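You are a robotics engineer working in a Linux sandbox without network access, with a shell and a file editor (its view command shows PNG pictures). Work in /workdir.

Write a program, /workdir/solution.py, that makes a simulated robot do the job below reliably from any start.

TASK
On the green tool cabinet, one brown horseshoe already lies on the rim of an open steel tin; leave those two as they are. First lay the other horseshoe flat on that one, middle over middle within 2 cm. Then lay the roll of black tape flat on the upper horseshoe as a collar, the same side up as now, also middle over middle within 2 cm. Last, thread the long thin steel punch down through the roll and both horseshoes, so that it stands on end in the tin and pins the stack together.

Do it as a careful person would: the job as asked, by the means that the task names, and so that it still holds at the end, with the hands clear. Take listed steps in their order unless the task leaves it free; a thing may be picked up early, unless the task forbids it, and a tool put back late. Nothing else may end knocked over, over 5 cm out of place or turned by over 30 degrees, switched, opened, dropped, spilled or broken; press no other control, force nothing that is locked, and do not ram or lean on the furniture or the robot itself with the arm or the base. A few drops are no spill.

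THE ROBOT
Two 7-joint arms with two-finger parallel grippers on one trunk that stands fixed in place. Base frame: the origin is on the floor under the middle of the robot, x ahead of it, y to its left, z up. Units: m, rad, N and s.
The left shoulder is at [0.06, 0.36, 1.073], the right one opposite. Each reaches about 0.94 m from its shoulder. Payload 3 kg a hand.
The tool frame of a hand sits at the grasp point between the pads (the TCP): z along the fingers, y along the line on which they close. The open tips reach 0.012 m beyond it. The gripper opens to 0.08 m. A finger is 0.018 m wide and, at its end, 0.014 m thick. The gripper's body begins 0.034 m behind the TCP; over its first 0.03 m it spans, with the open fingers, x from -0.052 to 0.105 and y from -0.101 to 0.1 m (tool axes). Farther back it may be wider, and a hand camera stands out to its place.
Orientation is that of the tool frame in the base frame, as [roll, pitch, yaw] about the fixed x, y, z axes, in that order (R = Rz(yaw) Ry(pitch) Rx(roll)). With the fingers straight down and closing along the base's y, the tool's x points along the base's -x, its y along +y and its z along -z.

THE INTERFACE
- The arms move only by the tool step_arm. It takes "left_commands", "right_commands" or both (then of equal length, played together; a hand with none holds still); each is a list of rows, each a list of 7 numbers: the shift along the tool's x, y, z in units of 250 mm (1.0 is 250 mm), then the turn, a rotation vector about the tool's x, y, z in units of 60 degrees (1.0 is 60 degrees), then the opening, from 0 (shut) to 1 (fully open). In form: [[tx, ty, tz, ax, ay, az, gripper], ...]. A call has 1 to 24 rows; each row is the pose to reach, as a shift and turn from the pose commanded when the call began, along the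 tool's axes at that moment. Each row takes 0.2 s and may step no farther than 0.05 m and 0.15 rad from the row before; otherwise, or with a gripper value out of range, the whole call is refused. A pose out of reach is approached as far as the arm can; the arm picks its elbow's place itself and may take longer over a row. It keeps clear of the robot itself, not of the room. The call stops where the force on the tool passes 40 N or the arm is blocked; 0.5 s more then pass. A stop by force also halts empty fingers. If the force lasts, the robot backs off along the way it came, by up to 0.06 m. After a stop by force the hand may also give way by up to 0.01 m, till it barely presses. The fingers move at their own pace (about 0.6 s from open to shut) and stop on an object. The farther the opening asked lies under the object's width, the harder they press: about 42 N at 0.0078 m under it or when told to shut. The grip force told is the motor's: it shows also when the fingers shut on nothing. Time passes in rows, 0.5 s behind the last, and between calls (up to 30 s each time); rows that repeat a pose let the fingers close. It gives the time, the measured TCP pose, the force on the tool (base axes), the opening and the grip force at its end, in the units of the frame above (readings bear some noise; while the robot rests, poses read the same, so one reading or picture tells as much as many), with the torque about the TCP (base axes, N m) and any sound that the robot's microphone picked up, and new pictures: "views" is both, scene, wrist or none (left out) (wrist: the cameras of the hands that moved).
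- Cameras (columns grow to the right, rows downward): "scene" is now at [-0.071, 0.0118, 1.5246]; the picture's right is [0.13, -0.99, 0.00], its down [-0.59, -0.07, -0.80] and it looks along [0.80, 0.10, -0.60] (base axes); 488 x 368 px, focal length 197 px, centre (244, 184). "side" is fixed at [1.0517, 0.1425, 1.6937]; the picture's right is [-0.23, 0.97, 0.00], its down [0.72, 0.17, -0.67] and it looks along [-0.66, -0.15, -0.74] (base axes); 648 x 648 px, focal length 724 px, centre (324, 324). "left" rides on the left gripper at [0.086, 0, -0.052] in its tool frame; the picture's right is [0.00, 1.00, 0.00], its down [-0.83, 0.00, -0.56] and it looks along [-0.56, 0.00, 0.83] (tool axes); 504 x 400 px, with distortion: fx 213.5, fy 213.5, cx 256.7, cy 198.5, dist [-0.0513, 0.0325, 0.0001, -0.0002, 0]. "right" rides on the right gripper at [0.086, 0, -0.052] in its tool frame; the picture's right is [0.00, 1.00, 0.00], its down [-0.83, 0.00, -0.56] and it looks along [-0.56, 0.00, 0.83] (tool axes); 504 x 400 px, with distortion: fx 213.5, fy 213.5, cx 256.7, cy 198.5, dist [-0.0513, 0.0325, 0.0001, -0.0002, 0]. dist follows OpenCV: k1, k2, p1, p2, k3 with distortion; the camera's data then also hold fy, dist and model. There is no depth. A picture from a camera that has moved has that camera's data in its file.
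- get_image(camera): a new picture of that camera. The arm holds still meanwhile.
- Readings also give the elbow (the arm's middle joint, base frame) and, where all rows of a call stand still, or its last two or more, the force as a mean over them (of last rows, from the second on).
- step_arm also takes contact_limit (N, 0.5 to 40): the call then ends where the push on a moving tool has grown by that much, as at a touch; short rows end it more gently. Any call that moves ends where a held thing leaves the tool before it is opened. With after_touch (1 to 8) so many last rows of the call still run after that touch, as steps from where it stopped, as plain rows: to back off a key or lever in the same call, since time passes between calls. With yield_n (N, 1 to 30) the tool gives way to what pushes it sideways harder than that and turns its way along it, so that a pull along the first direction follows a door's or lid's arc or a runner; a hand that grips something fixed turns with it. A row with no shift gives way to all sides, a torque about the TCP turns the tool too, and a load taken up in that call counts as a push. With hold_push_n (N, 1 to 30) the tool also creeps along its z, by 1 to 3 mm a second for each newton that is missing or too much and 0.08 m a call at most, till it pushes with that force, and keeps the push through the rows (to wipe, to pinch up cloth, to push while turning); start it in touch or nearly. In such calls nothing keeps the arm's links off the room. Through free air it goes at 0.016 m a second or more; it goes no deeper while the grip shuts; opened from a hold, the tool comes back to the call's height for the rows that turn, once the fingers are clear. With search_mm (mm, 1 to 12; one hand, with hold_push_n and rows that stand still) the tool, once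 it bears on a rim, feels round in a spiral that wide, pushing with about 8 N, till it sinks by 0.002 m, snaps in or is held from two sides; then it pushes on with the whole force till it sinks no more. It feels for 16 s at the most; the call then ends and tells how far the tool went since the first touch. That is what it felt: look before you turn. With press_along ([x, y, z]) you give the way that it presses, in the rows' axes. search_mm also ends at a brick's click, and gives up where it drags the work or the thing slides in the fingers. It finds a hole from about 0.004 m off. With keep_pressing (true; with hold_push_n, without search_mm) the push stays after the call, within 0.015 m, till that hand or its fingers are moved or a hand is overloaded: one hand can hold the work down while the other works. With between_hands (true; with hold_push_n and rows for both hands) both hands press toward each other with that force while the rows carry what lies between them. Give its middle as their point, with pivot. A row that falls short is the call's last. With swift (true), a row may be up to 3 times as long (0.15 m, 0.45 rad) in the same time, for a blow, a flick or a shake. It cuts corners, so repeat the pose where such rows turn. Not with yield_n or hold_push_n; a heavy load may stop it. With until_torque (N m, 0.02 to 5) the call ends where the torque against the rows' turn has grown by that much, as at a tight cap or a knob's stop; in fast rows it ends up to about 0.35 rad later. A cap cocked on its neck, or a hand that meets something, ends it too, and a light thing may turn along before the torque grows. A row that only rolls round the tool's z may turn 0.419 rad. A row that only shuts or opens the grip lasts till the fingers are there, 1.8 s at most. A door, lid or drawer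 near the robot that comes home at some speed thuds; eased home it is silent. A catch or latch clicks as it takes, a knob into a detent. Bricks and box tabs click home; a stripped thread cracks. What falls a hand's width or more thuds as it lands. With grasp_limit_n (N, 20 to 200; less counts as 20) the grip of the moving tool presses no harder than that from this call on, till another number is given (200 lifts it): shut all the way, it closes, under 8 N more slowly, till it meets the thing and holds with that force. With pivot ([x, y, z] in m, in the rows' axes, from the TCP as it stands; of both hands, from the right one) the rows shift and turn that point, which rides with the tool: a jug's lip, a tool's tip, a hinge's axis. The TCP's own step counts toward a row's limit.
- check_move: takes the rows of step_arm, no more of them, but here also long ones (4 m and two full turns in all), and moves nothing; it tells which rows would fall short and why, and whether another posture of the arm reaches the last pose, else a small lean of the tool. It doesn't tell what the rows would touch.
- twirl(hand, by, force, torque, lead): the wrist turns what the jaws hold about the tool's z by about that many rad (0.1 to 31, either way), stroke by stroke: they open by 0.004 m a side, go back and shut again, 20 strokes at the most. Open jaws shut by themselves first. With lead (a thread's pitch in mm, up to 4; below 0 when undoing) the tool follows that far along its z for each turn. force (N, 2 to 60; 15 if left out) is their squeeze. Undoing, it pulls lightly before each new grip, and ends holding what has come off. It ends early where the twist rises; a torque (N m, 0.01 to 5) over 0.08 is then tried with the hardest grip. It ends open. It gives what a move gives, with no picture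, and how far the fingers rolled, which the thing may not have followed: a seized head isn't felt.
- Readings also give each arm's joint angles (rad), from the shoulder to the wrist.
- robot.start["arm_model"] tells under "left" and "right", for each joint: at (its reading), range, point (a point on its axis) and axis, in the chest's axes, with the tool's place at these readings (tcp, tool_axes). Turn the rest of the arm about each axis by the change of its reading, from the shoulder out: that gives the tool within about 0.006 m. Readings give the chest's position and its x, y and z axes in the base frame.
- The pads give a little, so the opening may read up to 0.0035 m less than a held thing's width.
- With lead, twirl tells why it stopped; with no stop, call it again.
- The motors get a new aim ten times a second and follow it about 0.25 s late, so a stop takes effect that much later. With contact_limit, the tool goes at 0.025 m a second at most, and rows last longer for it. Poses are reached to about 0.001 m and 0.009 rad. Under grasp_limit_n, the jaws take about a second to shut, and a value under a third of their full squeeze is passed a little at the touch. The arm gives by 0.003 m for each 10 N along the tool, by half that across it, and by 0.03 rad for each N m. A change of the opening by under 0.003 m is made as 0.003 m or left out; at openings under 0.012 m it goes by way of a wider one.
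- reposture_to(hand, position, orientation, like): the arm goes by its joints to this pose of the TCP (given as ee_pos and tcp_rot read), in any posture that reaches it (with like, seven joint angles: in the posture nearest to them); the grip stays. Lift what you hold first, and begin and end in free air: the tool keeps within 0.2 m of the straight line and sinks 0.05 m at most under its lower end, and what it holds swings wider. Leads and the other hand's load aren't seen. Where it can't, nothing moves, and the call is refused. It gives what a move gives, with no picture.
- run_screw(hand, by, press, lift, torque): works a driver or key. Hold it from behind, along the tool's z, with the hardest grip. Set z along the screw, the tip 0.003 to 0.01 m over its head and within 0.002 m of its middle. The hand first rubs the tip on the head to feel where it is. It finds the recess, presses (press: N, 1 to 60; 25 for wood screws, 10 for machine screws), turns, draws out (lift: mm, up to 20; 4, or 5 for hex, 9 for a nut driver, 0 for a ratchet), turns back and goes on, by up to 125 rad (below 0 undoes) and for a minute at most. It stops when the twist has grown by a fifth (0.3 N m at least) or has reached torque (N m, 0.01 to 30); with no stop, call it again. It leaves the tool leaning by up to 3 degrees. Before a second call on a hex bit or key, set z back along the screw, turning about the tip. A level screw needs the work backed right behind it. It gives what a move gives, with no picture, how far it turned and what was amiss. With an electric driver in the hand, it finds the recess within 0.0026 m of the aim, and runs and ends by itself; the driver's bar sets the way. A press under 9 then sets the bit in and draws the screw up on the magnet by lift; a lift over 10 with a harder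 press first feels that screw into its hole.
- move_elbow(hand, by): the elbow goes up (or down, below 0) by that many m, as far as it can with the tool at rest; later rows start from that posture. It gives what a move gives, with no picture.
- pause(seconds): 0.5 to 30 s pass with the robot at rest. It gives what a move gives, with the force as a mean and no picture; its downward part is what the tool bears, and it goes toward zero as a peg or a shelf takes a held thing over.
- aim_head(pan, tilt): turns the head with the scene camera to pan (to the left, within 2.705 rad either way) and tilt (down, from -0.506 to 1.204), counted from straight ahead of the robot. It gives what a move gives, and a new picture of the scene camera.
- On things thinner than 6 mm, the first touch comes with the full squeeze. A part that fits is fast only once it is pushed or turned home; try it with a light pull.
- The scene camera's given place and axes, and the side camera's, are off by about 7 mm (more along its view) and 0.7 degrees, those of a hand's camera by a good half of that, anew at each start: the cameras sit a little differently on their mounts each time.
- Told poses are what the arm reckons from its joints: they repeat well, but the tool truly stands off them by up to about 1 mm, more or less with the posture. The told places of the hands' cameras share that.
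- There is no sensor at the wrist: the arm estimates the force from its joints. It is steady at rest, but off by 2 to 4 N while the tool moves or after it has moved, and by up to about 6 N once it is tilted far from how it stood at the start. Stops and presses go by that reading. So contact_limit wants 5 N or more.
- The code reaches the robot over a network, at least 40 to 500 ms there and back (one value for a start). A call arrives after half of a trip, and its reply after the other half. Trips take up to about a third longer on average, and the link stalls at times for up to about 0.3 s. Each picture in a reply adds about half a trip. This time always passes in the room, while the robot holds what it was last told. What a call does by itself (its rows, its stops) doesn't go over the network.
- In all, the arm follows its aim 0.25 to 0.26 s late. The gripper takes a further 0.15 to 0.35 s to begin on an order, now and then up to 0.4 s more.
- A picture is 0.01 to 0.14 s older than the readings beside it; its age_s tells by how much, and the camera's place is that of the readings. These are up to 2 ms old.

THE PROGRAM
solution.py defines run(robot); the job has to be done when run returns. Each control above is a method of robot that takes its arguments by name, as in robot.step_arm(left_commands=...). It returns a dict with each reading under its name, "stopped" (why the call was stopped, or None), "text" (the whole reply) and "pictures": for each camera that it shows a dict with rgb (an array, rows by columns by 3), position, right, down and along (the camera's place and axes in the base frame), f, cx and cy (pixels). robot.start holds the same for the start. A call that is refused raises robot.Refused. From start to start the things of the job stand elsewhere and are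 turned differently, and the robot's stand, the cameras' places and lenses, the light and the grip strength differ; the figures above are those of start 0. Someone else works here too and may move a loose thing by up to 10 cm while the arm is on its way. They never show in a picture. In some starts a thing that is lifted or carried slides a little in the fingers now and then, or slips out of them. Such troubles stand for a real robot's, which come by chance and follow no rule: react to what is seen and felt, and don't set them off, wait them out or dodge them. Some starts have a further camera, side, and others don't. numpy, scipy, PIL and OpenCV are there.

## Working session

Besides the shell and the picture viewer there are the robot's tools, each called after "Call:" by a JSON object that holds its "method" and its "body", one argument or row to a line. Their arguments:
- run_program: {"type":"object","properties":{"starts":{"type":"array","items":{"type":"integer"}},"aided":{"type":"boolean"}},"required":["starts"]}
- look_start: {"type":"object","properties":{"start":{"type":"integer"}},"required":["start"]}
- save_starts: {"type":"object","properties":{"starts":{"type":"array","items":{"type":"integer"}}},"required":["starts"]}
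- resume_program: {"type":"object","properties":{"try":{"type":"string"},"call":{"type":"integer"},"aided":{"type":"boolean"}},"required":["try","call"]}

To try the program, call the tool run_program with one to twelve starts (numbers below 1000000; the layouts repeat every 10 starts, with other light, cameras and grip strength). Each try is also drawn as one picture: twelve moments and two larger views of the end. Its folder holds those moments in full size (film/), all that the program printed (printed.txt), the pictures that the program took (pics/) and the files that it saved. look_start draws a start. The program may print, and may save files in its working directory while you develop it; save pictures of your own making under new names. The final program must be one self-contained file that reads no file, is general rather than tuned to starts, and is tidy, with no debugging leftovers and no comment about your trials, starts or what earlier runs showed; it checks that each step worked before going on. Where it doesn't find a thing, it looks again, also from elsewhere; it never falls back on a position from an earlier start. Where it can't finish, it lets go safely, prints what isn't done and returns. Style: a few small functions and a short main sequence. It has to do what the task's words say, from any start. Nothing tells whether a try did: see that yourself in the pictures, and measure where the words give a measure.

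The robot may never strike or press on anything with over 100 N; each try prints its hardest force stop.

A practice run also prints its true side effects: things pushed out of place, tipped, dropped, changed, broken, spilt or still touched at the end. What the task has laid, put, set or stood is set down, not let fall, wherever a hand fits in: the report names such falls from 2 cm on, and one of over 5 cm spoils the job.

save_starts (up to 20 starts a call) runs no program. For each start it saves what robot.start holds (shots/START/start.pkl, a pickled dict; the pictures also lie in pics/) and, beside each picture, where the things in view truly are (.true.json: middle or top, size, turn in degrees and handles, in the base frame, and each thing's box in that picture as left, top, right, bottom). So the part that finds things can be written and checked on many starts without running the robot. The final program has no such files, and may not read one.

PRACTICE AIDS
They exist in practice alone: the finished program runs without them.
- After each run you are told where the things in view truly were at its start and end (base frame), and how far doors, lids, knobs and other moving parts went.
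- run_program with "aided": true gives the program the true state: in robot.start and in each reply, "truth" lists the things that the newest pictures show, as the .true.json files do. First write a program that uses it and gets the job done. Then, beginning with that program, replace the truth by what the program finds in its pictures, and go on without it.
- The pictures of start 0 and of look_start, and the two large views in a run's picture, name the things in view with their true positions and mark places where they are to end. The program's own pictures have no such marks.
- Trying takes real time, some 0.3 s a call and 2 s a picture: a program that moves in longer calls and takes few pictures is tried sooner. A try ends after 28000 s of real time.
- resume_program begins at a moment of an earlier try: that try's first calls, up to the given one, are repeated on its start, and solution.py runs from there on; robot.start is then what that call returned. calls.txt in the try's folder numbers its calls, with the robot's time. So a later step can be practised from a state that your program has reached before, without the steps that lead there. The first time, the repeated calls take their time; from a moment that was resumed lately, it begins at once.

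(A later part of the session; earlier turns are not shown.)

```bash
cd /workdir && wc -l main.py debug.py tm.py && sed -n 1,420p main.py
```

```text
  882 main.py
   67 debug.py
   44 tm.py
  993 total
"""Stack a horseshoe and a roll of tape on the horseshoe on the tin, and pin the stack with the punch."""
from collections import namedtuple
from contextlib import suppress
from copy import copy
from itertools import product

import cv2
import numpy as np
from scipy.spatial.transform import Rotation

inv, norm, rad = np.linalg.inv, np.linalg.norm, np.radians
AHEAD, LEFT, UP = np.eye(3)
RANDOM = np.random.default_rng(0)
ROUNDS = 24

# Sizes in m. A ring's frame lies in the middle of its top; a shoe's toe and the punch's tip are toward +x.
SHOE_OUTER, SHOE_INNER, SHOE_HEEL = np.array([0.0635, 0.059, 1]), np.array([0.0445, 0.042, 1]), rad(144)
CORE_INNER, CORE_OUTER, ROLL_OUTER = 0.038, 0.0412, 0.0575
SHOE_HEIGHT, ROLL_HEIGHT, TIN_HEIGHT, TIN_FLOOR = 0.008, 0.048, 0.06, 0.004
PUNCH_X, PUNCH_R = [-0.095, -0.088, 0.021, 0.095], [0.0055, 0.008, 0.008, 0.0023]
TRAY_HALF, LIP = np.array([0.222, 0.332]), 0.01
OPEN, AJAR, POST_RADIUS = 0.08, 0.044, 0.012


class Trouble(Exception):
    """A step did not go as planned."""


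def require(condition, otherwise):
    if not condition:
        raise Trouble(otherwise)


# ---------------------------------------------------------------- geometry

def pose(position=(0, 0, 0), roll=0.0, pitch=0.0, yaw=0.0):
    frame = np.eye(4)
    frame[:3, :3] = Rotation.from_euler("xyz", [roll, pitch, yaw]).as_matrix()
    frame[:3, 3] = position
    return frame


def poses(steps):
    """Frames for rows of a shift and a rotation vector."""
    frames = np.tile(np.eye(4), (len(steps), 1, 1))
    frames[:, :3, :3] = Rotation.from_rotvec(steps[:, 3:]).as_matrix()
    frames[:, :3, 3] = steps[:, :3]
    return frames


def carry(frame, points):
    return np.asarray(points) @ frame[:3, :3].T + frame[:3, 3]


def raised(frame, by):
    return pose(by * UP) @ frame


def apart(a, b):
    return norm(a[:3, 3] - b[:3, 3])


def turned(a, b):
    return Rotation.from_matrix(a[:3, :3].T @ b[:3, :3]).magnitude()


def unit(v):
    return v / norm(v, axis=-1, keepdims=True)


def wrap(angle):
    return (angle + np.pi) % (2 * np.pi) - np.pi


def heading(v):
    return np.arctan2(v[1], v[0])


def level(angle):
    return np.stack([np.cos(angle), np.sin(angle), 0 * angle], axis=-1)


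def circle(count):
    return level(np.arange(count) * 2 * np.pi / count)


def tilt(frame):
    return np.arccos(min(frame[2, 2], 1))


def offset(a, b):
    """The level way from one frame to another."""
    return (b[:3, 3] - a[:3, 3]) * [1, 1, 0]


def lattice(xs, ys, zs):
    return np.stack(np.meshgrid(xs, ys, zs), axis=-1).reshape(-1, 3)


def strewn(frame, half, count):
    """Frames with any yaw, strewn over a box round the given one."""
    return frame @ poses(RANDOM.uniform(-1, 1, (count, 6)) * [*half, 0, 0, np.pi])


def jitter(frames, spread, about=None):
    steps = poses(RANDOM.normal(0, spread, (len(frames), 6)))
    return frames @ steps if about is None else about @ steps @ inv(about) @ frames


UPRIGHT = pose(pitch=np.pi / 2) @ pose(-PUNCH_X[-1] * AHEAD)  # the punch standing on its tip at the origin
PUNCH_GRIP = pose([-0.06, 0, 0.0085], np.pi, rad(-35))  # the tool in the frame of the lying punch


# ---------------------------------------------------------------- models of the things: edge points and their outward sides

def outline(points, outward, height, eye):
    """The outline of a flat part: walls that face the eye show their lower edge."""
    points, outward = np.vstack(points), np.vstack(outward)
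    return points - np.outer(((eye - points) * outward).sum(1) > 0, height * UP), outward


def shoe_edges(eye, height=0.007):
    arc = level(np.linspace(-0.98, 0.98, 36) * SHOE_HEEL)
    points, outward = [arc * SHOE_OUTER, arc * SHOE_INNER], [unit(arc / SHOE_OUTER), -unit(arc / SHOE_INNER)]
    for side in (-1, 1):
        points.append(level(side * SHOE_HEEL) * np.linspace(SHOE_INNER, SHOE_OUTER, 6)[1:-1])
        outward.append([level(side * (SHOE_HEEL + np.pi / 2))] * 4)
    return outline(points, outward, height, eye)


def core_edges(eye):
    """The two edges of the top of the roll's cardboard core."""
    return np.r_[circle(36) * CORE_OUTER, circle(36) * CORE_INNER], np.r_[circle(36), -circle(36)]


def tray_edges(eye):
    points, outward = [], []
    for side in circle(4):
        points.append((side + np.outer(np.linspace(-0.95, 0.95, 16), np.cross(UP, side))) * [*TRAY_HALF, 0] + LIP * UP)
        outward.append([-side] * 16)
    return outline(points, outward, LIP / 2, eye)


def punch_edges(eye):
    """The ends and the visible corners of the eight-sided punch, each with the way down from its top."""
    x = np.linspace(-0.088, 0.093, 24)
    points, outward = [[[-0.094, 0, 0.004], [0.095, 0, 0.001]] * 3], [[-AHEAD, AHEAD] * 3]
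    toward = unit(eye * [0, 1, 1])
    for corner in np.roll(level(rad(np.arange(22.5, 360, 45))), 1, axis=1):
        if corner @ toward > np.cos(rad(112.5) - 0.008 / norm(eye[1:])):
            points.append(np.outer(x, AHEAD) + np.outer(np.interp(x, PUNCH_X, PUNCH_R), corner))
            outward.append([np.sign(corner[1]) * np.cross(toward, AHEAD)] * len(x))
    return np.vstack(points), np.vstack(outward)


# tint: the mix of log colours that falls outward across an edge; shade: the weight of a step in brightness either way;
# coarse: the first width of the edges; body: how far inside an edge the thing may be probed;
# spread: the reach of a fit (shift, turn); height: of the frame over what the thing lies on.
Model = namedtuple("Model", "name edges tint shade coarse body spread height")
SHOE = Model("horseshoe", shoe_edges, (7, -5.6, -1.4), 0, 0.006, 0.009, np.array([0.004, 0.004, 0, 0, 0, 0.3]), SHOE_HEIGHT)
ROLL = Model("roll", core_edges, (3, 5, -5), 0, 0.004, 0.0016, np.array([0.004, 0.004, 0, 0, 0, 0]), ROLL_HEIGHT)
PUNCH = Model("punch", punch_edges, (1.6, 1.6, 1.6), 0, 0.002, 0.004, np.array([0.01, 0.003, 0, 0, 0, 0.03]), 0.008)
TRAY = Model("rim", tray_edges, (-7, 8, 0.5), 0, 0.006, 0.006, np.array([0.008, 0.008, 0, 0, 0, 0.02]), 0)
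SHOE_PAIR = SHOE._replace(edges=lambda eye: shoe_edges(eye, 0.015))
RAISED_PUNCH = PUNCH._replace(tint=(0, 0, 0), shade=1.5)
ASKEW = np.array([0, 0, 0.004, 0.08, 0.08, 0])
BLUE = (-0.5, -0.5, 1)


# ---------------------------------------------------------------- vision

class View:
    """A picture of a hand's camera, with the hand itself masked out."""

    def __init__(self, picture, correction, tool, width):
        told = pose(picture["position"])
        told[:3, :3] = np.c_[picture["right"], picture["down"], picture["along"]]
        self.frame, self.lens = told @ correction, picture
        self.colour = np.log(np.float32(picture["rgb"]) + 10)
        self.hidden = np.zeros(self.colour.shape[:2], np.uint8)
        self.hide(carry(tool, lattice([-0.03, 0.024], [-0.1, 0, 0.1], [-0.04, -0.05])))
        pad = lattice([-0.009, 0.009], [0.002, 0.013], [0.011, -0.012])
        link = np.r_[lattice([-0.009, 0.009], [0.008, 0.013], [-0.003]), lattice([-0.009, 0.012], [0.014, 0.028], [-0.036])]
        for part in (pad, link):
            for side in (-1, 1):
                self.hide(carry(tool, (part + width / 2 * LEFT) * [1, side, 1]))

    def pixels(self, local):
        lens = self.lens
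        k1, k2 = np.float32(lens.get("dist", [0, 0])[:2])
        depth = np.maximum(local[..., 2], 1e-3)
        x, y = local[..., 0] / depth, local[..., 1] / depth
        r2 = np.minimum(x * x + y * y, 2)
        scale = 1 + r2 * (k1 + r2 * k2)
        return np.float32(lens["cx"] + lens["f"] * scale * x), np.float32(lens["cy"] + lens.get("fy", lens["f"]) * scale * y)

    def spots(self, points):
        return np.int32(np.stack(self.pixels(carry(inv(self.frame), points)), axis=-1).round())

    def hide(self, points):
        cv2.fillConvexPoly(self.hidden, cv2.convexHull(self.spots(points)), 1)

    def masked(self, solids, borders=()):
        """A copy in which convex solids are hidden, and all that lies outside any of the borders."""
        view = copy(self)
        view.hidden = self.hidden.copy()
        for solid in solids:
            view.hide(solid)
        for border in borders:
            view.hidden |= cv2.fillPoly(np.ones_like(self.hidden), [self.spots(border)], 0)
        return view

    def eye(self, frame):
        return carry(inv(frame), self.frame[:3, 3])

    def sampler(self, tints, blur):
        """A function that reads mixes of the log colours at points in the camera's frame; NaN where hidden."""
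        layer = cv2.GaussianBlur(self.colour @ np.float32(tints).T, (0, 0), blur)
        layer[self.hidden > 0] = np.nan
        return lambda local: cv2.remap(layer, *self.pixels(local), cv2.INTER_LINEAR, borderValue=[np.nan] * 2)

    def contrasts(self, model, eye, gap):
        """A function that gives, for frames of the model, the contrast across each of its edge points."""
        points, outward = model.edges(eye)
        pixel = norm(eye) / self.lens["f"]
        gap = max(gap, pixel)
        sample = self.sampler([model.tint, [model.shade] * 3], 0.6 * gap / pixel)
        reach = gap / np.maximum(norm(np.cross(outward, unit(eye - points)), axis=1, keepdims=True), 0.4)
        probes = np.float32(np.r_[points - np.minimum(reach, model.body) * outward, points + reach * outward])

        def across(frames):
            local = np.float32(inv(self.frame) @ frames)
            inside, outside = np.split(sample((local[:, :3, :3] @ probes.T + local[:, :3, 3:]).transpose(0, 2, 1)), 2, axis=1)
            return (inside - outside)[..., 0] + abs(inside - outside)[..., 1]
        return across

    def scorer(self, model, eye, gap):
        across = self.contrasts(model, eye, gap)
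        return lambda frames: np.nan_to_num(np.tanh(across(frames))).mean(1)

    def shows(self, model, frame):
        """The share of the model's edge points that the picture bears out; a few may be hidden."""
        contrast = self.contrasts(model, self.eye(frame), 0.001)(frame[None])
        return (contrast > 0.2).sum() / max(np.isfinite(contrast).sum(), 0.75 * contrast.size)


def merit(views, model, frame):
    return np.mean([view.scorer(model, view.eye(frame), 0.0005)(frame[None])[0] for view in views])


def optimise(views, model, placed, spread, rounds=6):
    """Cross-entropy search, from coarse edges to fine ones, for the step with which placed(view, steps) suits the views."""
    best, cover = np.zeros(len(spread)), np.diag(spread ** 2)
    for gap in (model.coarse, model.coarse / 2.5, 0.0005):
        scores = [view.scorer(model, view.eye(placed(view, best[None])[0]), gap) for view in views]
        for _ in range(rounds):
            trials = RANDOM.multivariate_normal(best, cover, 50 * len(spread))
            worth = np.mean([score(placed(view, trials)) for score, view in zip(scores, views)], axis=0)
            worth -= 0.002 * ((trials / (spread + 1e-6)) ** 2).sum(1)
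            elite = trials[np.argsort(worth)[-len(trials) // 10:]]
            cover = 0.3 * cover + 0.7 * (elite - best).T @ (elite - best) / len(elite)
            best = elite.mean(0)
    return best * (spread > 0)


def fit(views, model, frame, spread=None, about=None):
    """The best match near a frame, which is shifted and turned in its own axes or in those of `about`."""
    about = frame if about is None else about

    def placed(view, steps):
        return about @ poses(steps) @ inv(about) @ frame
    return placed(None, optimise(views, model, placed, model.spread if spread is None else spread)[None])[0]


def search(views, model, frames, spread, about=None):
    """The best match of a model, starting from many guessed frames."""
    eyes = [UP * norm(view.eye(frames[0])) if about is None else view.eye(frames[0]) for view in views]
    scores = [view.scorer(model, eye, model.coarse) for view, eye in zip(views, eyes)]
    for scatter in (2, 1.2, 0.6, 0):
        parts = np.array_split(frames, len(frames) // 3000 + 1)
        worth = np.concatenate([sum(score(part) for score in scores) for part in parts])
        frames = jitter(np.repeat(frames[np.argsort(-worth)[:300]], 15, axis=0), scatter * spread, about)
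    found = []
    while len(frames) and len(found) < 6:
        found += [fit(views, model, frames[0] @ pose(yaw=yaw), spread, about) for yaw in ([0, np.pi] if about is None else [0])]
        frames = frames[abs(frames - frames[0]).max((1, 2)) > 0.03]
    return max(found, key=lambda frame: merit(views, model, frame))


def confirmed(views, model, frame, least):
    return max(view.shows(model, frame) for view in views) > least


def settled(views, model, frame):
    """A ring's level frame, or a tilted one where that suits the views clearly better."""
    free = fit(views, model, frame, model.spread + ASKEW)
    return free if tilt(free) > rad(6) and merit(views, model, free) > 1.15 * merit(views, model, frame) else frame


def hand_eye(views, shoe):
    """The frame of a shoe and the error of the camera's mount that suit all views of it."""
    def placed(view, steps):
        return view.frame @ inv(poses(steps[:, 6:])) @ inv(view.frame) @ shoe @ poses(steps[:, :6])
    step = optimise(views, SHOE, placed, np.array([0.006] * 3 + [0, 0, 0.1] + [0.006] * 3 + [0.01] * 3), rounds=12)
    require(min(view.shows(SHOE, placed(view, step[None])[0]) for view in views) > 0.6, "the views of the horseshoe disagree")
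    shift, correction = poses(step.reshape(2, 6))
    return shoe @ shift, correction


# ---------------------------------------------------------------- arms

class Arm:
    def __init__(self, robot, side):
        self.robot, self.side, self.sign = robot, side, 1 if side == "left" else -1
        self.reply, self.opening, self.correction = robot.start, OPEN, np.eye(4)
        self.shoulder = np.add(robot.start["chest position"], [0.06, 0.36 * self.sign, 0])
        self.mount = inv(self.tool) @ self.look().frame
        self.trail = []

    @property
    def tool(self):
        return pose(self.reply[self.side + "_ee_pos"], *self.reply[self.side + "_tcp_rot"])

    @property
    def width(self):
        return self.reply[self.side + "_width"]

    @property
    def holds(self):
        return self.opening == 0 and self.width > 0.008

    def look(self):
        return View(self.robot.get_image(camera=self.side)["pictures"][self.side], self.correction, self.tool, self.width)

    def coordinates(self, tool):
        """Position and angles, the yaw counted so that a straight path keeps the last joint within its range."""
        roll, pitch, yaw = Rotation.from_matrix(tool[:3, :3]).as_euler("xyz")
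        middle = np.pi + heading(tool[:3, 3] - self.shoulder) - self.sign * np.pi / 4
        return np.r_[tool[:3, 3], roll % (2 * np.pi), pitch, middle + wrap(yaw - middle)]

    def path(self, start, goals, step, turn):
        frames = []
        for a, b in zip(map(self.coordinates, [start, *goals]), map(self.coordinates, goals)):
            count = int(max(norm(b[:3] - a[:3]) / step, abs(b[3:] - a[3:]).sum() / turn)) + 1
            frames += [pose(c[:3], *c[3:]) for c in np.linspace(a, b, count + 1)[1:]]
        return frames

    def commands(self, start, frames, openings=None):
        steps = inv(start) @ np.array(frames)
        openings = np.broadcast_to(self.opening if openings is None else openings, len(frames))
        rows = np.c_[steps[:, :3, 3] / 0.25, Rotation.from_matrix(steps[:, :3, :3]).as_rotvec() / rad(60), openings / OPEN]
        return {self.side + "_commands": rows.tolist()}

    def strains(self, tool):
        """For the arm's reach and for the wrist's range: zero well within it, one at its end."""
        along = tool[:3, 2]
        back = self.shoulder - tool[:3, 3] + 0.207 * along
        side = unit(back - along * (along @ back))
        twist = self.sign * np.arctan2(side @ tool[:3, 1], side @ tool[:3, 0])
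        return (norm(back - 0.088 * side) - 0.62) / 0.095, (abs(wrap(twist + np.pi / 4)) - 2.0) / 0.75

    def strain(self, tool):
        return max(*self.strains(tool), 0)

    def lifted(self, tool, height):
        """A frame of the tool raised to a height, and drawn toward the shoulder as far as the reach demands."""
        tool = raised(tool, max(height - tool[2, 3], 0))
        for _ in range(50):
            if self.strains(tool)[0] > 0.85:
                tool = pose(0.004 * level(heading(self.shoulder - tool[:3, 3]))) @ tool
        return tool

    def facing(self, eye, target, roll=0.0):
        """The tool's frame that puts the camera at `eye`, aimed at a target."""
        along = unit(target - eye)
        right = unit(np.cross(UP, along))
        camera = pose(eye)
        camera[:3, :3] = np.c_[right, np.cross(along, right), along]
        return camera @ pose(yaw=roll) @ inv(self.mount)

    def reaches(self, *goals):
        reply = self.robot.check_move(**self.commands(self.tool, self.path(self.tool, goals, 1, 1.6)))
        return "would fall short" not in reply["text"]

    def run(self, goals, step, **options):
        """Go through the goals. Returns whether the hand was stopped on the way."""
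        start = self.tool
        frames = self.path(start, goals, step, 0.13)
        for first in range(0, len(frames), 24):
            part = frames[first:first + 24]
            self.reply = self.robot.step_arm(**self.commands(start, part), **options)
            start = part[-1]
            require(self.opening > 0 or self.holds, "it slipped out of the fingers")
            if self.reply["stopped"]:
                return True
            require(apart(self.tool, start) < 0.008 and turned(self.tool, start) < 0.06, "the arm fell short")
        return False

    def move(self, *goals, step=0.02):
        require(not self.run(goals, step), "the arm was stopped")
        self.trail += goals

    def travel(self, goal, height):
        """Go to a goal, keeping at or over a height until the hand is over it."""
        self.move(*(self.lifted(frame, height) for frame in (self.tool, goal) if frame[2, 3] < height), goal, step=0.04)

    def set_down(self, goal, margin):
        """Lower what is held until it bears on something, which has to be within a margin over the goal."""
        self.run([raised(goal, 0.008)], 0.003, contact_limit=7)
        require(self.tool[2, 3] - goal[2, 3] < margin, "something is in the way")
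        require(self.run([raised(goal, -0.016)], 0.001, contact_limit=5), "there is nothing to set it on")

    def grip(self, *openings):
        self.opening = openings[-1]
        self.reply = self.robot.step_arm(**self.commands(self.tool, [self.tool] * len(openings), openings))

    def release(self, *openings):
        """Open the fingers and draw them back."""
        self.grip(*openings)
        self.move(self.tool @ pose(-0.06 * UP), step=0.015)
```

```bash
cd /workdir && sed -n 420,1100p main.py
```

```text
        self.move(self.tool @ pose(-0.06 * UP), step=0.015)


def hand_points(opening):
    """Points on the fingers, the gripper's body, its camera and the wrist, in the tool's frame."""
    half = opening / 2
    return np.r_[lattice([-0.009, 0.009], [-half - 0.014, -half, half, half + 0.014], [0.012]),
                 lattice([-0.009, 0.009], [-half - 0.026, half + 0.026], [-0.015]),
                 lattice([-0.032, 0, 0.032], np.linspace(-0.102, 0.102, 13), [-0.034, -0.07]),
                 lattice(np.linspace(-0.052, 0.105, 9), [-0.025, 0, 0.025], [-0.034, -0.07]),
                 lattice([-0.05, 0, 0.05], [-0.05, 0, 0.05], [-0.11, -0.16, -0.21])]


# ---------------------------------------------------------------- what is known of the cabinet's top

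def posts(model, frame):
    """The tops of the upright posts that stand for a thing as an obstacle."""
    return carry(frame, lattice(np.linspace(-0.088, 0.088, 13), [0], [0.008]) if model is PUNCH else 0.051 * circle(24))


class Bench:
    """The arms, and the frames and posts of the things; "base" is the shoe that lies on the tin."""

    def __init__(self, robot):
        self.arms = [Arm(robot, "left"), Arm(robot, "right")]
        self.middle = np.array([0.65, 0.0, 0.95])
        self.tray = None
        self.places, self.posts, self.views = dict.fromkeys(["base", "horseshoe", "roll", "punch"]), {}, []
        self.setbacks, self.threaded = 0, False

    @property
    def safe(self):
        """A height at which a hand clears everything."""
        return self.middle[2] + 0.24

    def other(self, arm):
        return self.arms[arm is self.arms[0]]

    def vantage(self, arm):
        return np.array([0.4, 0.24 * arm.sign, self.middle[2] + 0.37])

    def berth(self, arm):
        """Where a hand is out of the other one's way and still overlooks the top."""
        return arm.facing(self.vantage(arm) + [-0.02, 0.18 * arm.sign, 0.04], self.middle + 0.1 * AHEAD)

    def park(self, arm):
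        if apart(arm.tool, self.berth(arm)) > 0.01:
            arm.travel(self.berth(arm), self.safe)

    def watch(self, arm, target, aside=(0, 0, 0)):
        arm.opening = OPEN
        arm.travel(arm.facing(self.vantage(arm) + aside, target), self.safe)
        return arm.look()

    def survey(self):
        """Look over the top with both hands, the one that has been at work first; after a setback from other places."""
        aside = min(self.setbacks, 1) * RANDOM.uniform([0, -0.03, -0.05], [0.12, 0.05, 0.03])
        arms = sorted(self.arms, key=lambda arm: arm.tool[2, 3])
        self.views = [self.watch(arm, self.middle + [0.14, 0.13 * arm.sign, 0], aside * [1, arm.sign, 1]) for arm in arms]

    def note(self, model, frame, name=None):
        name = name or model.name
        self.places[name] = frame
        self.posts.pop(name, None)
        if frame is not None:
            self.posts[name] = posts(model, frame)

    def tops(self, *names):
        return np.vstack([np.empty((0, 3))] + [tops for name, tops in self.posts.items() if name in names])

    def solids(self, tops, depth=np.inf):
        """Posts as convex solids, down to the mat or to a depth."""
        rim = (POST_RADIUS + 0.004) * circle(8)
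        return [np.r_[top + rim, top + rim - min(top[2] - self.middle[2], depth) * UP] for top in tops]

    def inside(self, points):
        """How far points lie within the lip."""
        return (TRAY_HALF - abs(carry(inv(self.tray), points)[..., :2])).min(-1)

    def room(self, points, *without):
        """The least distance of points from the lip and from the things; negative also under the mat."""
        heights, tops = points[:, 2] - self.middle[2], self.tops(*(self.posts.keys() - without))
        to_lip = np.maximum(abs(self.inside(points) + LIP / 2) - LIP / 2, heights - LIP)
        to_posts = np.maximum(norm(points[:, None, :2] - tops[:, :2], axis=2) - POST_RADIUS, points[:, None, 2] - tops[:, 2])
        return min(to_lip.min(), to_posts.min(initial=1), 1 if heights.min() > 0 else -1)

    def on_stack(self, frame):
        return frame is not None and frame[2, 3] - 0.06 * np.sin(tilt(frame)) > self.places["base"][2, 3] - 0.015


# ---------------------------------------------------------------- finding the things

def calibrate(bench, arm, shoe):
    """Look at the shoe on the tin from four sides, to find it and the error of the hand's camera."""
    bench.park(bench.other(arm))
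    arm.correction, views, target = np.eye(4), [], shoe[:3, 3]
    for distance, swing, slope, roll, beyond in ((0.3, 0, 45, 0, 0), (0.2, 0, 45, 60, 0), (0.18, 20, 55, 0, 0.07), (0.2, 0, 45, -60, 0)):
        along = level(heading(target - arm.shoulder) + rad(swing)) * np.sin(rad(slope)) - UP * np.cos(rad(slope))
        arm.move(arm.facing(target - distance * along, target + beyond * UP, rad(roll)), step=0.04)
        views.append(arm.look())
    shoe, arm.correction = hand_eye(views, shoe)
    bench.park(arm)
    return shoe


def find_base(views, middle):
    """The shoe on the tin, which is the higher one of the two."""
    shoes = []
    for _ in range(2):
        shoe = search(views, SHOE, strewn(pose(middle + 0.05 * UP), [0.3, 0.45, 0.12], 200000), SHOE.spread + [0, 0, 0.005, 0, 0, 0])
        require(confirmed(views, SHOE, shoe, 0.6), "two horseshoes are not to be seen")
        views = [view.masked([carry(shoe, 0.07 * circle(18))]) for view in views]
        shoes.append(shoe)
    lower, upper = sorted(shoes, key=lambda frame: frame[2, 3])
    require(upper[2, 3] - lower[2, 3] > TIN_HEIGHT / 2, "no horseshoe lies on the tin")
    return upper


def find_measure(bench):
    """The posts of the tape measure, which is the one blue thing on the top."""
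    points = carry(bench.tray, lattice(*(np.arange(-half, half, 0.005) for half in TRAY_HALF), [0.035]))
    blues = [view.sampler([BLUE, BLUE], 3)(carry(inv(view.frame), points)[None])[0, :, 0] for view in bench.views]
    blue = np.nan_to_num(blues).mean(0)
    return points[blue.argmax()] + [0.016, 0, 0.035] + np.r_[0.033 * circle(14), 0.012 * circle(4)] if blue.max() > 0.2 else points[:0]


def get_bearings(bench):
    """Find the shoe on the tin, and from it the cabinet's top."""
    bench.survey()
    guess = find_base(bench.views, bench.middle)
    first, second = (calibrate(bench, arm, guess) for arm in bench.arms)
    base = pose((first[:3, 3] + second[:3, 3]) / 2 - 0.0015 * UP, yaw=heading(second[:3, 0]))
    bench.survey()
    tray = search(bench.views, TRAY, strewn(raised(base, -TIN_HEIGHT - SHOE_HEIGHT), [*TRAY_HALF, 0], 200000), TRAY.spread)
    require(confirmed(bench.views, TRAY, tray, 0.35), "the cabinet's rim is not to be seen")
    bench.tray, bench.middle = tray, tray[:3, 3]
    bench.note(SHOE, base, "base")
    bench.posts["measure"] = find_measure(bench)


def search_stack(bench, views, model, height):
    """The best match for a level ring at a height over the base, wherever the tin stands now."""
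    return search(views, model, strewn(raised(bench.places["base"], height), [0.11, 0.11, 0], 15000), model.spread)


def search_mat(bench, views, model, count):
    return search(views, model, strewn(raised(bench.tray, model.height), [*TRAY_HALF, 0], count), model.spread)


def find_leaning(bench, views, model):
    """A ring that has fallen and leans on something, with its lowest point on the mat; or None."""
    count = 400000
    lean = RANDOM.uniform(rad(8), rad(60), (count, 1))
    steps = np.c_[(0.058 * np.sin(lean) + model.height * np.cos(lean)) * UP, lean * level(RANDOM.uniform(0, 2 * np.pi, count))]
    frames = strewn(bench.tray, [*(TRAY_HALF - 0.04), 0], count) @ poses(steps)
    frame = search(views, model, frames, model.spread + ASKEW)
    return frame if confirmed(views, model, frame, 0.65) else None


def find_roll(bench):
    views = bench.views
    guesses = search_stack(bench, views, ROLL, SHOE_HEIGHT + ROLL_HEIGHT), search_mat(bench, views, ROLL, 50000)
    frame = settled(views, ROLL, max(guesses, key=lambda guess: merit(views, ROLL, guess)))
    if merit(views, ROLL, frame) > 0.27:
        return frame
    return find_leaning(bench, [view.masked(bench.solids(bench.tops("base"))) for view in views], ROLL)


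def find_shoe(bench):
    """The other shoe, on the mat or on the base; or None. Where the base lies bare, it is followed, too."""
    views = [view.masked(bench.solids(bench.tops("roll"))) for view in bench.views]
    single, pair = search_stack(bench, views, SHOE, 0), search_stack(bench, views, SHOE_PAIR, SHOE_HEIGHT)
    expected = bench.on_stack(bench.places["horseshoe"])
    stacked = merit(views, SHOE_PAIR, pair) > (0.7 if expected else 1) * merit(views, SHOE, single)
    rest = [view.masked(bench.solids(posts(SHOE, pair if stacked else single), 2 * SHOE_HEIGHT)) for view in views]
    shoe = settled(rest, SHOE, search_mat(bench, rest, SHOE, 50000))
    if not confirmed(rest, SHOE, shoe, 0.75):
        shoe = find_leaning(bench, rest, SHOE)
    if shoe is None:
        return pair if stacked and confirmed(views, SHOE_PAIR, pair, 0.5) else None
    if confirmed(views, SHOE, single, 0.7) and apart(single, bench.places["base"]) > 0.005:
        bench.note(SHOE, single, "base")
    return shoe


def within_lip(bench, punch):
    """A lying punch, shifted along itself where an end would lie beyond the lip."""
    head, tip = np.minimum(bench.inside(carry(punch, np.outer([PUNCH_X[0], PUNCH_X[-1]], AHEAD))), 0)
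    return punch @ pose(np.clip(tip - head, -0.025, 0.025) * AHEAD)


def find_lying_punch(bench):
    corners = carry(bench.tray, np.array([[1, 1, 0], [-1, 1, 0], [-1, -1, 0], [1, -1, 0]]) * [*TRAY_HALF, 0])
    border = np.vstack(np.linspace(corners, np.roll(corners, -1, axis=0), 12, axis=1))
    solids = bench.solids(bench.tops("base", "horseshoe", "roll", "measure"))
    views = [view.masked(solids, [border, border + (LIP + 0.002) * UP]) for view in bench.views]
    punch = within_lip(bench, search_mat(bench, views, PUNCH, 250000))
    return punch if confirmed(views, PUNCH, punch, 0.62) else None


def pierced(view, roll):
    """Whether something sticks out of the roll, so that it cuts a gap into the bright ring of the core."""
    roll = fit([view], ROLL, roll)
    contrast = view.contrasts(ROLL, view.eye(roll), 0.001)(roll[None])[0, :36]
    contrast = contrast[np.isfinite(contrast)]
    return len(contrast) > 18 and contrast.min() < 0.2 * np.median(contrast)


def inspect(bench):
    """Look where each thing is now. Returns the things that are not yet in their places, in their order."""
    bench.survey()
    bench.note(ROLL, find_roll(bench))
    covered = bench.on_stack(bench.places["roll"]) and bench.on_stack(bench.places["horseshoe"])
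    if not covered:
        bench.note(SHOE, find_shoe(bench))
    bench.note(PUNCH, find_lying_punch(bench))
    base, shoe, roll = (bench.places[name] for name in ("base", "horseshoe", "roll"))
    if covered and bench.places["punch"] is None and sum(pierced(view, roll) for view in bench.views) + bench.threaded >= 2:
        return [] if norm(offset(shoe, roll)) < 0.02 else [ROLL]
    for number, (ring, below) in enumerate(((shoe, base), (roll, shoe))):
        if not (bench.on_stack(ring) and norm(offset(below, ring)) < 0.012 and tilt(ring) < rad(6)):
            return [SHOE, ROLL, PUNCH][number:]
    return [PUNCH]


# ---------------------------------------------------------------- picking up and holding

def choose(bench, plans):
    """The cheapest plan that its arm can carry out; after setbacks other ones get a chance."""
    plans = sorted(plans, key=lambda plan: plan[0] + 0.3 * bench.setbacks * RANDOM.random())
    for _, arm, grip, waypoints in plans[:40]:
        bench.park(bench.other(arm))
        if arm.reaches(arm.lifted(grip, bench.safe), grip, *waypoints[::len(waypoints) // 4 + 1], waypoints[-1]):
            return arm, grip, waypoints
    raise Trouble("no hand can get at it")


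def pick(bench, arm, model, grip):
    """Approach a thing, following it by eye, and shut the fingers on it. Returns its frame in the tool's."""
    frame = bench.places[model.name]
    held = inv(grip) @ frame
    spread = model.spread + ASKEW / 2 * (tilt(frame) > rad(1))
    arm.opening = AJAR
    for back, height in ((0.1, bench.safe), (0.045 if model is ROLL else 0.03, 0)):
        arm.travel(frame @ inv(held) @ pose(-back * UP), height)
        view = arm.look()
        seen = fit([view], model, frame, spread)
        require(confirmed([view], model, seen, 0.45 if model is PUNCH else 0.55) and apart(seen, frame) < 0.02, "it has moved")
        frame = within_lip(bench, seen) if model is PUNCH else seen
    grip = frame @ inv(held)
    require(not arm.run([grip @ pose(-0.003 * UP)], 0.005, contact_limit=8), "something is in the way")
    arm.run([grip], 0.001, contact_limit=5)
    arm.grip(0, 0)
    arm.trail = [arm.tool]
    require(arm.holds and arm.width < 0.026, "the fingers did not get hold of it")
    return inv(arm.tool) @ frame


def put_back(arm):
    """Carry what is held back along its way, and set it down where it lay."""
    first, *later = arm.trail
    if arm.tool[2, 3] > first[2, 3] + 0.01:
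        arm.move(*(frame for frame in later[::-1] if frame[2, 3] > first[2, 3] + 0.03), raised(first, 0.03))
    arm.set_down(first, 0.04)


def recover(bench, arm):
    """After a setback, set down what a hand holds and get it clear of the things."""
    with suppress(Trouble):
        if arm.holds:
            put_back(arm)
    with suppress(Trouble):
        if arm.holds:
            arm.run([raised(arm.tool, bench.middle[2] - arm.tool[2, 3])], 0.003, contact_limit=6)
    with suppress(Trouble):
        if arm.opening < OPEN and arm.tool[2, 3] < bench.safe:
            arm.release(AJAR, AJAR)
    arm.opening = OPEN
    try:
        bench.park(arm)
    except Trouble:
        berth = bench.berth(arm)
        angles = Rotation.from_matrix(berth[:3, :3]).as_euler("xyz")
        arm.reply = arm.robot.reposture_to(hand=arm.side, position=berth[:3, 3].tolist(), orientation=angles.tolist(),
                                           like=list(arm.robot.start[arm.side + "_joint angles"]))


# ---------------------------------------------------------------- the horseshoe and the roll

def ring_grips(model):
    """Grips on a ring's wall from above, in its frame, each with a cost: a shoe hangs best from its toe."""
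    wall = (SHOE_OUTER + SHOE_INNER) / 2
    for side in (-np.pi / 2, np.pi / 2):
        if model is SHOE:
            for angle, lean in product(rad(np.arange(-120, 121, 10)), rad([0, -25, 25])):
                point, across = level(angle) * wall + 0.0055 * UP, heading(level(angle) / wall)
                yield pose(point, np.pi, lean, across + side), abs(angle) / 4 + 2 * abs(lean)
        else:
            for angle in rad(np.arange(0, 360, 10)):
                yield pose(level(angle) * (CORE_INNER + ROLL_OUTER) / 2 - 0.016 * UP, np.pi, 0, angle + side), 0


def ring_plans(bench, model, goal):
    """Ways to grip a ring and lay it at a goal: cost, arm, grip and the tool's frame at the goal."""
    turns = rad(np.arange(-70, 71, 10) if model is SHOE else np.arange(-180, 180, 15))
    goals = [(goal @ pose(yaw=turn), turn ** 2 / 2 if model is SHOE else 0) for turn in turns]
    hand = hand_points(AJAR)
    for (local, cost), arm in product(ring_grips(model), bench.arms):
        grip = bench.places[model.name] @ local
        room, strain = bench.room(carry(grip, hand), model.name), arm.strain(raised(grip, 0.06))
        if room > 0.001 and strain < 1:
            places = [(4 * arm.strain(raised(frame @ local, 0.04)) ** 2 + extra, frame @ local) for frame, extra in goals]
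            extra, place = min(places, key=lambda option: option[0] + 0.1 * turned(grip, option[1]))
            room = min(room, bench.room(carry(place, hand), model.name, "base", "horseshoe"))
            swing = abs(arm.coordinates(grip)[5] - arm.coordinates(place)[5])
            extra += 4 * strain ** 2 + 100 * max(0.015 - room, 0) + 0.1 * swing + 2 * norm(grip[:3, 3] - arm.shoulder)
            yield cost + extra, arm, grip, [place]


def ring_in_hand(bench, arm, model, held, gripped):
    """Where a ring sits in the fingers now. It must not have sunk far since it was gripped."""
    view, tool = arm.look().masked(bench.solids(bench.tops("base"))), arm.tool
    overlap = 0.012 - gripped[2, 3]
    model = model._replace(shade=0.7 if model is SHOE else 0, coarse=model.coarse / 2)
    spread = np.array([0.005, 0.0015, 0.002 + overlap / 4, 0.07, 0.2, 0.05])
    frame = tool @ held
    near = fit([view], model, frame, spread / 8, tool)
    seen = search([view], model, jitter(np.tile(frame, (20000, 1, 1)), spread, tool), spread / 5, tool)
    slid = apart(seen, frame) > 0.003 or turned(seen, frame) > rad(4)
    if slid and merit([view], model, seen) > 1.1 * merit([view], model, near) and view.shows(model, seen) > 0.5:
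        held = inv(tool) @ seen
    sunk = inv(held)[2, 3] - inv(gripped)[2, 3]
    require(sunk < 0.45 * overlap or bench.setbacks > 5, "it is sliding out of the fingers")
    return held


def drift(bench, arm, ring, below):
    """How far the top of the stack lies from where it was thought to be, as the idle hand sees it."""
    view = bench.other(arm).look().masked([carry(ring, 0.07 * circle(18) - height * UP) for height in (0, 0.02, 0.04)])
    height = below[2, 3] - bench.places["base"][2, 3]
    model = SHOE_PAIR if height > SHOE_HEIGHT / 2 else SHOE
    seen = search_stack(bench, [view], model, height)
    return offset(below, seen) * (confirmed([view], model, seen, 0.8) and apart(below, seen) > 0.008)


def lay(bench, model):
    """Lay a ring flat on the stack, middle over middle."""
    ring, below = bench.places[model.name], bench.places["base" if model is SHOE else "horseshoe"]
    arm, grip, (place,) = choose(bench, ring_plans(bench, model, raised(below, model.height)))
    goal = place @ inv(grip) @ ring
    clearance = 0.02 if model is SHOE else 0.035
    held = gripped = pick(bench, arm, model, grip)
    bench.note(model, None)
    away = arm.shoulder - goal[:3, 3] if bench.on_stack(ring) else offset(goal, ring)
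    beside = raised(pose(0.14 * level(heading(away))) @ goal, clearance)
    if not bench.on_stack(ring) and norm(away) < 0.13:
        arm.move(raised(pose(offset(ring, beside)) @ arm.tool, 0.012), step=0.01)
    arm.move(raised(arm.tool, max(beside[2, 3] - ring[2, 3], clearance) + 0.06 * np.sin(tilt(ring))), step=0.015)
    if not bench.on_stack(ring):
        held = ring_in_hand(bench, arm, model, held, gripped)
    arm.move(beside @ inv(held))
    shift = pose(drift(bench, arm, beside, below))
    for name in ("base", "horseshoe"):
        if bench.places[name] is not None:
            bench.note(SHOE, shift @ bench.places[name], name)
    held = ring_in_hand(bench, arm, model, held, gripped)
    arm.move(beside @ inv(held), raised(shift @ goal, clearance) @ inv(held))
    arm.set_down(shift @ goal @ inv(held), clearance - 0.003)
    bench.note(model, shift @ goal)
    arm.release(0.04, 0.04)


# ---------------------------------------------------------------- the punch

def bearing(arm, point):
    """The yaw of the punch as it is tipped upright: the fingers then point a little inward of the arm's reach."""
    return np.pi + heading(point - arm.shoulder) - arm.sign * rad(35)


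def raising(arm, punch, spot):
    """Frames of the punch as it is raised like a pole: its tip keeps low, so that its weight cannot swing it in the fingers."""
    tip = carry(punch, PUNCH_X[-1] * AHEAD)
    first = arm.coordinates(punch @ PUNCH_GRIP)[5]
    frames = []
    for share in np.linspace(0, 1, 13)[1:]:
        point = tip + (spot - tip) * share * [1, 1, 0] + 0.02 * share ** 3 * UP
        yaw = first + (bearing(arm, spot) - first) * share ** 2
        frames.append(pose(point, 0, (share - 1) * np.pi / 2, yaw) @ UPRIGHT)
    return frames


def punch_plans(bench):
    """Ways to grip the punch and raise it at a free spot that the other hand sees."""
    punch, stack = bench.places["punch"], bench.places["roll"][:3, 3]
    grip, tip = punch @ PUNCH_GRIP, carry(punch, PUNCH_X[-1] * AHEAD)
    hand, shaft = hand_points(0.016), lattice(np.linspace(-0.095, 0.095, 9), [-0.008, 0.008], [0.002])
    require(bench.room(carry(grip, hand_points(AJAR)), "punch") > 0.001, "there is no room for the fingers")
    for arm, spot in product(bench.arms, tip + lattice(np.linspace(-0.15, 0.15, 9), np.linspace(-0.15, 0.15, 9), [0])):
        frames = raising(arm, punch, spot)
        tools = [frame @ PUNCH_GRIP for frame in frames]
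        strain = max(arm.strain(tool) for tool in [grip, *tools[2::3]])
        if strain < 1 and bench.inside(spot) > 0.04:
            room = bench.room(np.vstack([carry(tool, hand) for tool in tools] + [carry(frame, shaft) for frame in frames[2:]]), "punch")
            eye = bench.vantage(bench.other(arm))
            in_line = abs(level(heading(spot - eye) + np.pi / 2) @ (stack - eye))
            cost = 100 * max(0.025 - room, 0) + 4 * strain ** 2 + 3 * norm(spot - tip) + 2 * norm(spot - arm.shoulder)
            if room > 0:
                yield cost + 10 * max(0.13 - bench.inside(spot), 0) + 20 * max(0.09 - in_line, 0), arm, grip, tools


def punch_in_hand(bench, arm, held, least):
    """Where the punch sits in the fingers: the other hand sees from the side whether it has swung or slid clearly."""
    tool = arm.tool
    view = bench.watch(bench.other(arm), (tool @ held)[:3, 3] + 0.04 * UP)
    fine = np.array([0.002, 0.002, 0.002, 0.002, 0.02, 0.002])
    frames = jitter(np.tile(tool @ held, (10000, 1, 1)), np.array([0.004, 0.002, 0.004, 0.003, 0.2, 0.003]), tool)
    seen, near = search([view], RAISED_PUNCH, frames, fine, tool), fit([view], RAISED_PUNCH, tool @ held, fine * [1, 1, 1, 1, 0, 1], tool)
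    if view.shows(RAISED_PUNCH, seen) < 0.55 or merit([view], RAISED_PUNCH, seen) < least * merit([view], RAISED_PUNCH, near):
        return held
    seen = inv(tool) @ seen
    swung = pose(pitch=heading(held[[0, 2], 0]) - heading(seen[[0, 2], 0])) @ held
    return swung @ pose((inv(swung) @ seen)[0, 3] * AHEAD)


def thread(bench, model):
    """Stand the punch in the tin, already leaning toward the roll's wall, and ease it against that wall."""
    arm, grip, tools = choose(bench, punch_plans(bench))
    upright, roll = tools[-1] @ inv(PUNCH_GRIP), bench.places["roll"][:3, 3]
    held = pick(bench, arm, model, grip)
    arm.move(*(frame @ inv(held) for frame in raising(arm, arm.tool @ held, carry(upright, PUNCH_X[-1] * AHEAD))))
    held = punch_in_hand(bench, arm, held, 0.9)
    floor = pose([*roll[:2], bench.middle[2] + TIN_FLOOR], yaw=bearing(arm, roll))
    goal = floor @ pose(-0.006 * arm.sign * LEFT, arm.sign * rad(8.5)) @ UPRIGHT
    above = raised(goal, roll[2] - floor[2, 3] + 0.03)
    arm.move(raised(upright, above[2, 3] - upright[2, 3]) @ inv(held), above @ inv(held))
    held = punch_in_hand(bench, arm, held, 1.2)
    arm.move(above @ inv(held), step=0.01)
    arm.set_down(goal @ inv(held), 0.03)
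    bench.threaded = True
    arm.release(*np.arange(0.016, 0.058, 0.003))


# ---------------------------------------------------------------- the job

def run(robot):
    bench, left, reason = Bench(robot), [SHOE, ROLL, PUNCH], "it does not stay in place"
    for _ in range(ROUNDS):
        try:
            if bench.tray is None:
                get_bearings(bench)
            left = inspect(bench)
            if not left:
                print("Done: the horseshoes and the roll are stacked, and the punch stands in the tin.")
                return
            require(bench.places[left[0].name] is not None, "it is not to be seen")
            (thread if left[0] is PUNCH else lay)(bench, left[0])
            bench.setbacks = 0
        except (Trouble, robot.Refused) as error:
            bench.setbacks, reason = bench.setbacks + 1, error
            for arm in sorted(bench.arms, key=lambda arm: arm.tool[2, 3]):
                with suppress(robot.Refused):
                    recover(bench, arm)
    print(f"Not in place: {', '.join(model.name for model in left)} ({reason}).")
```

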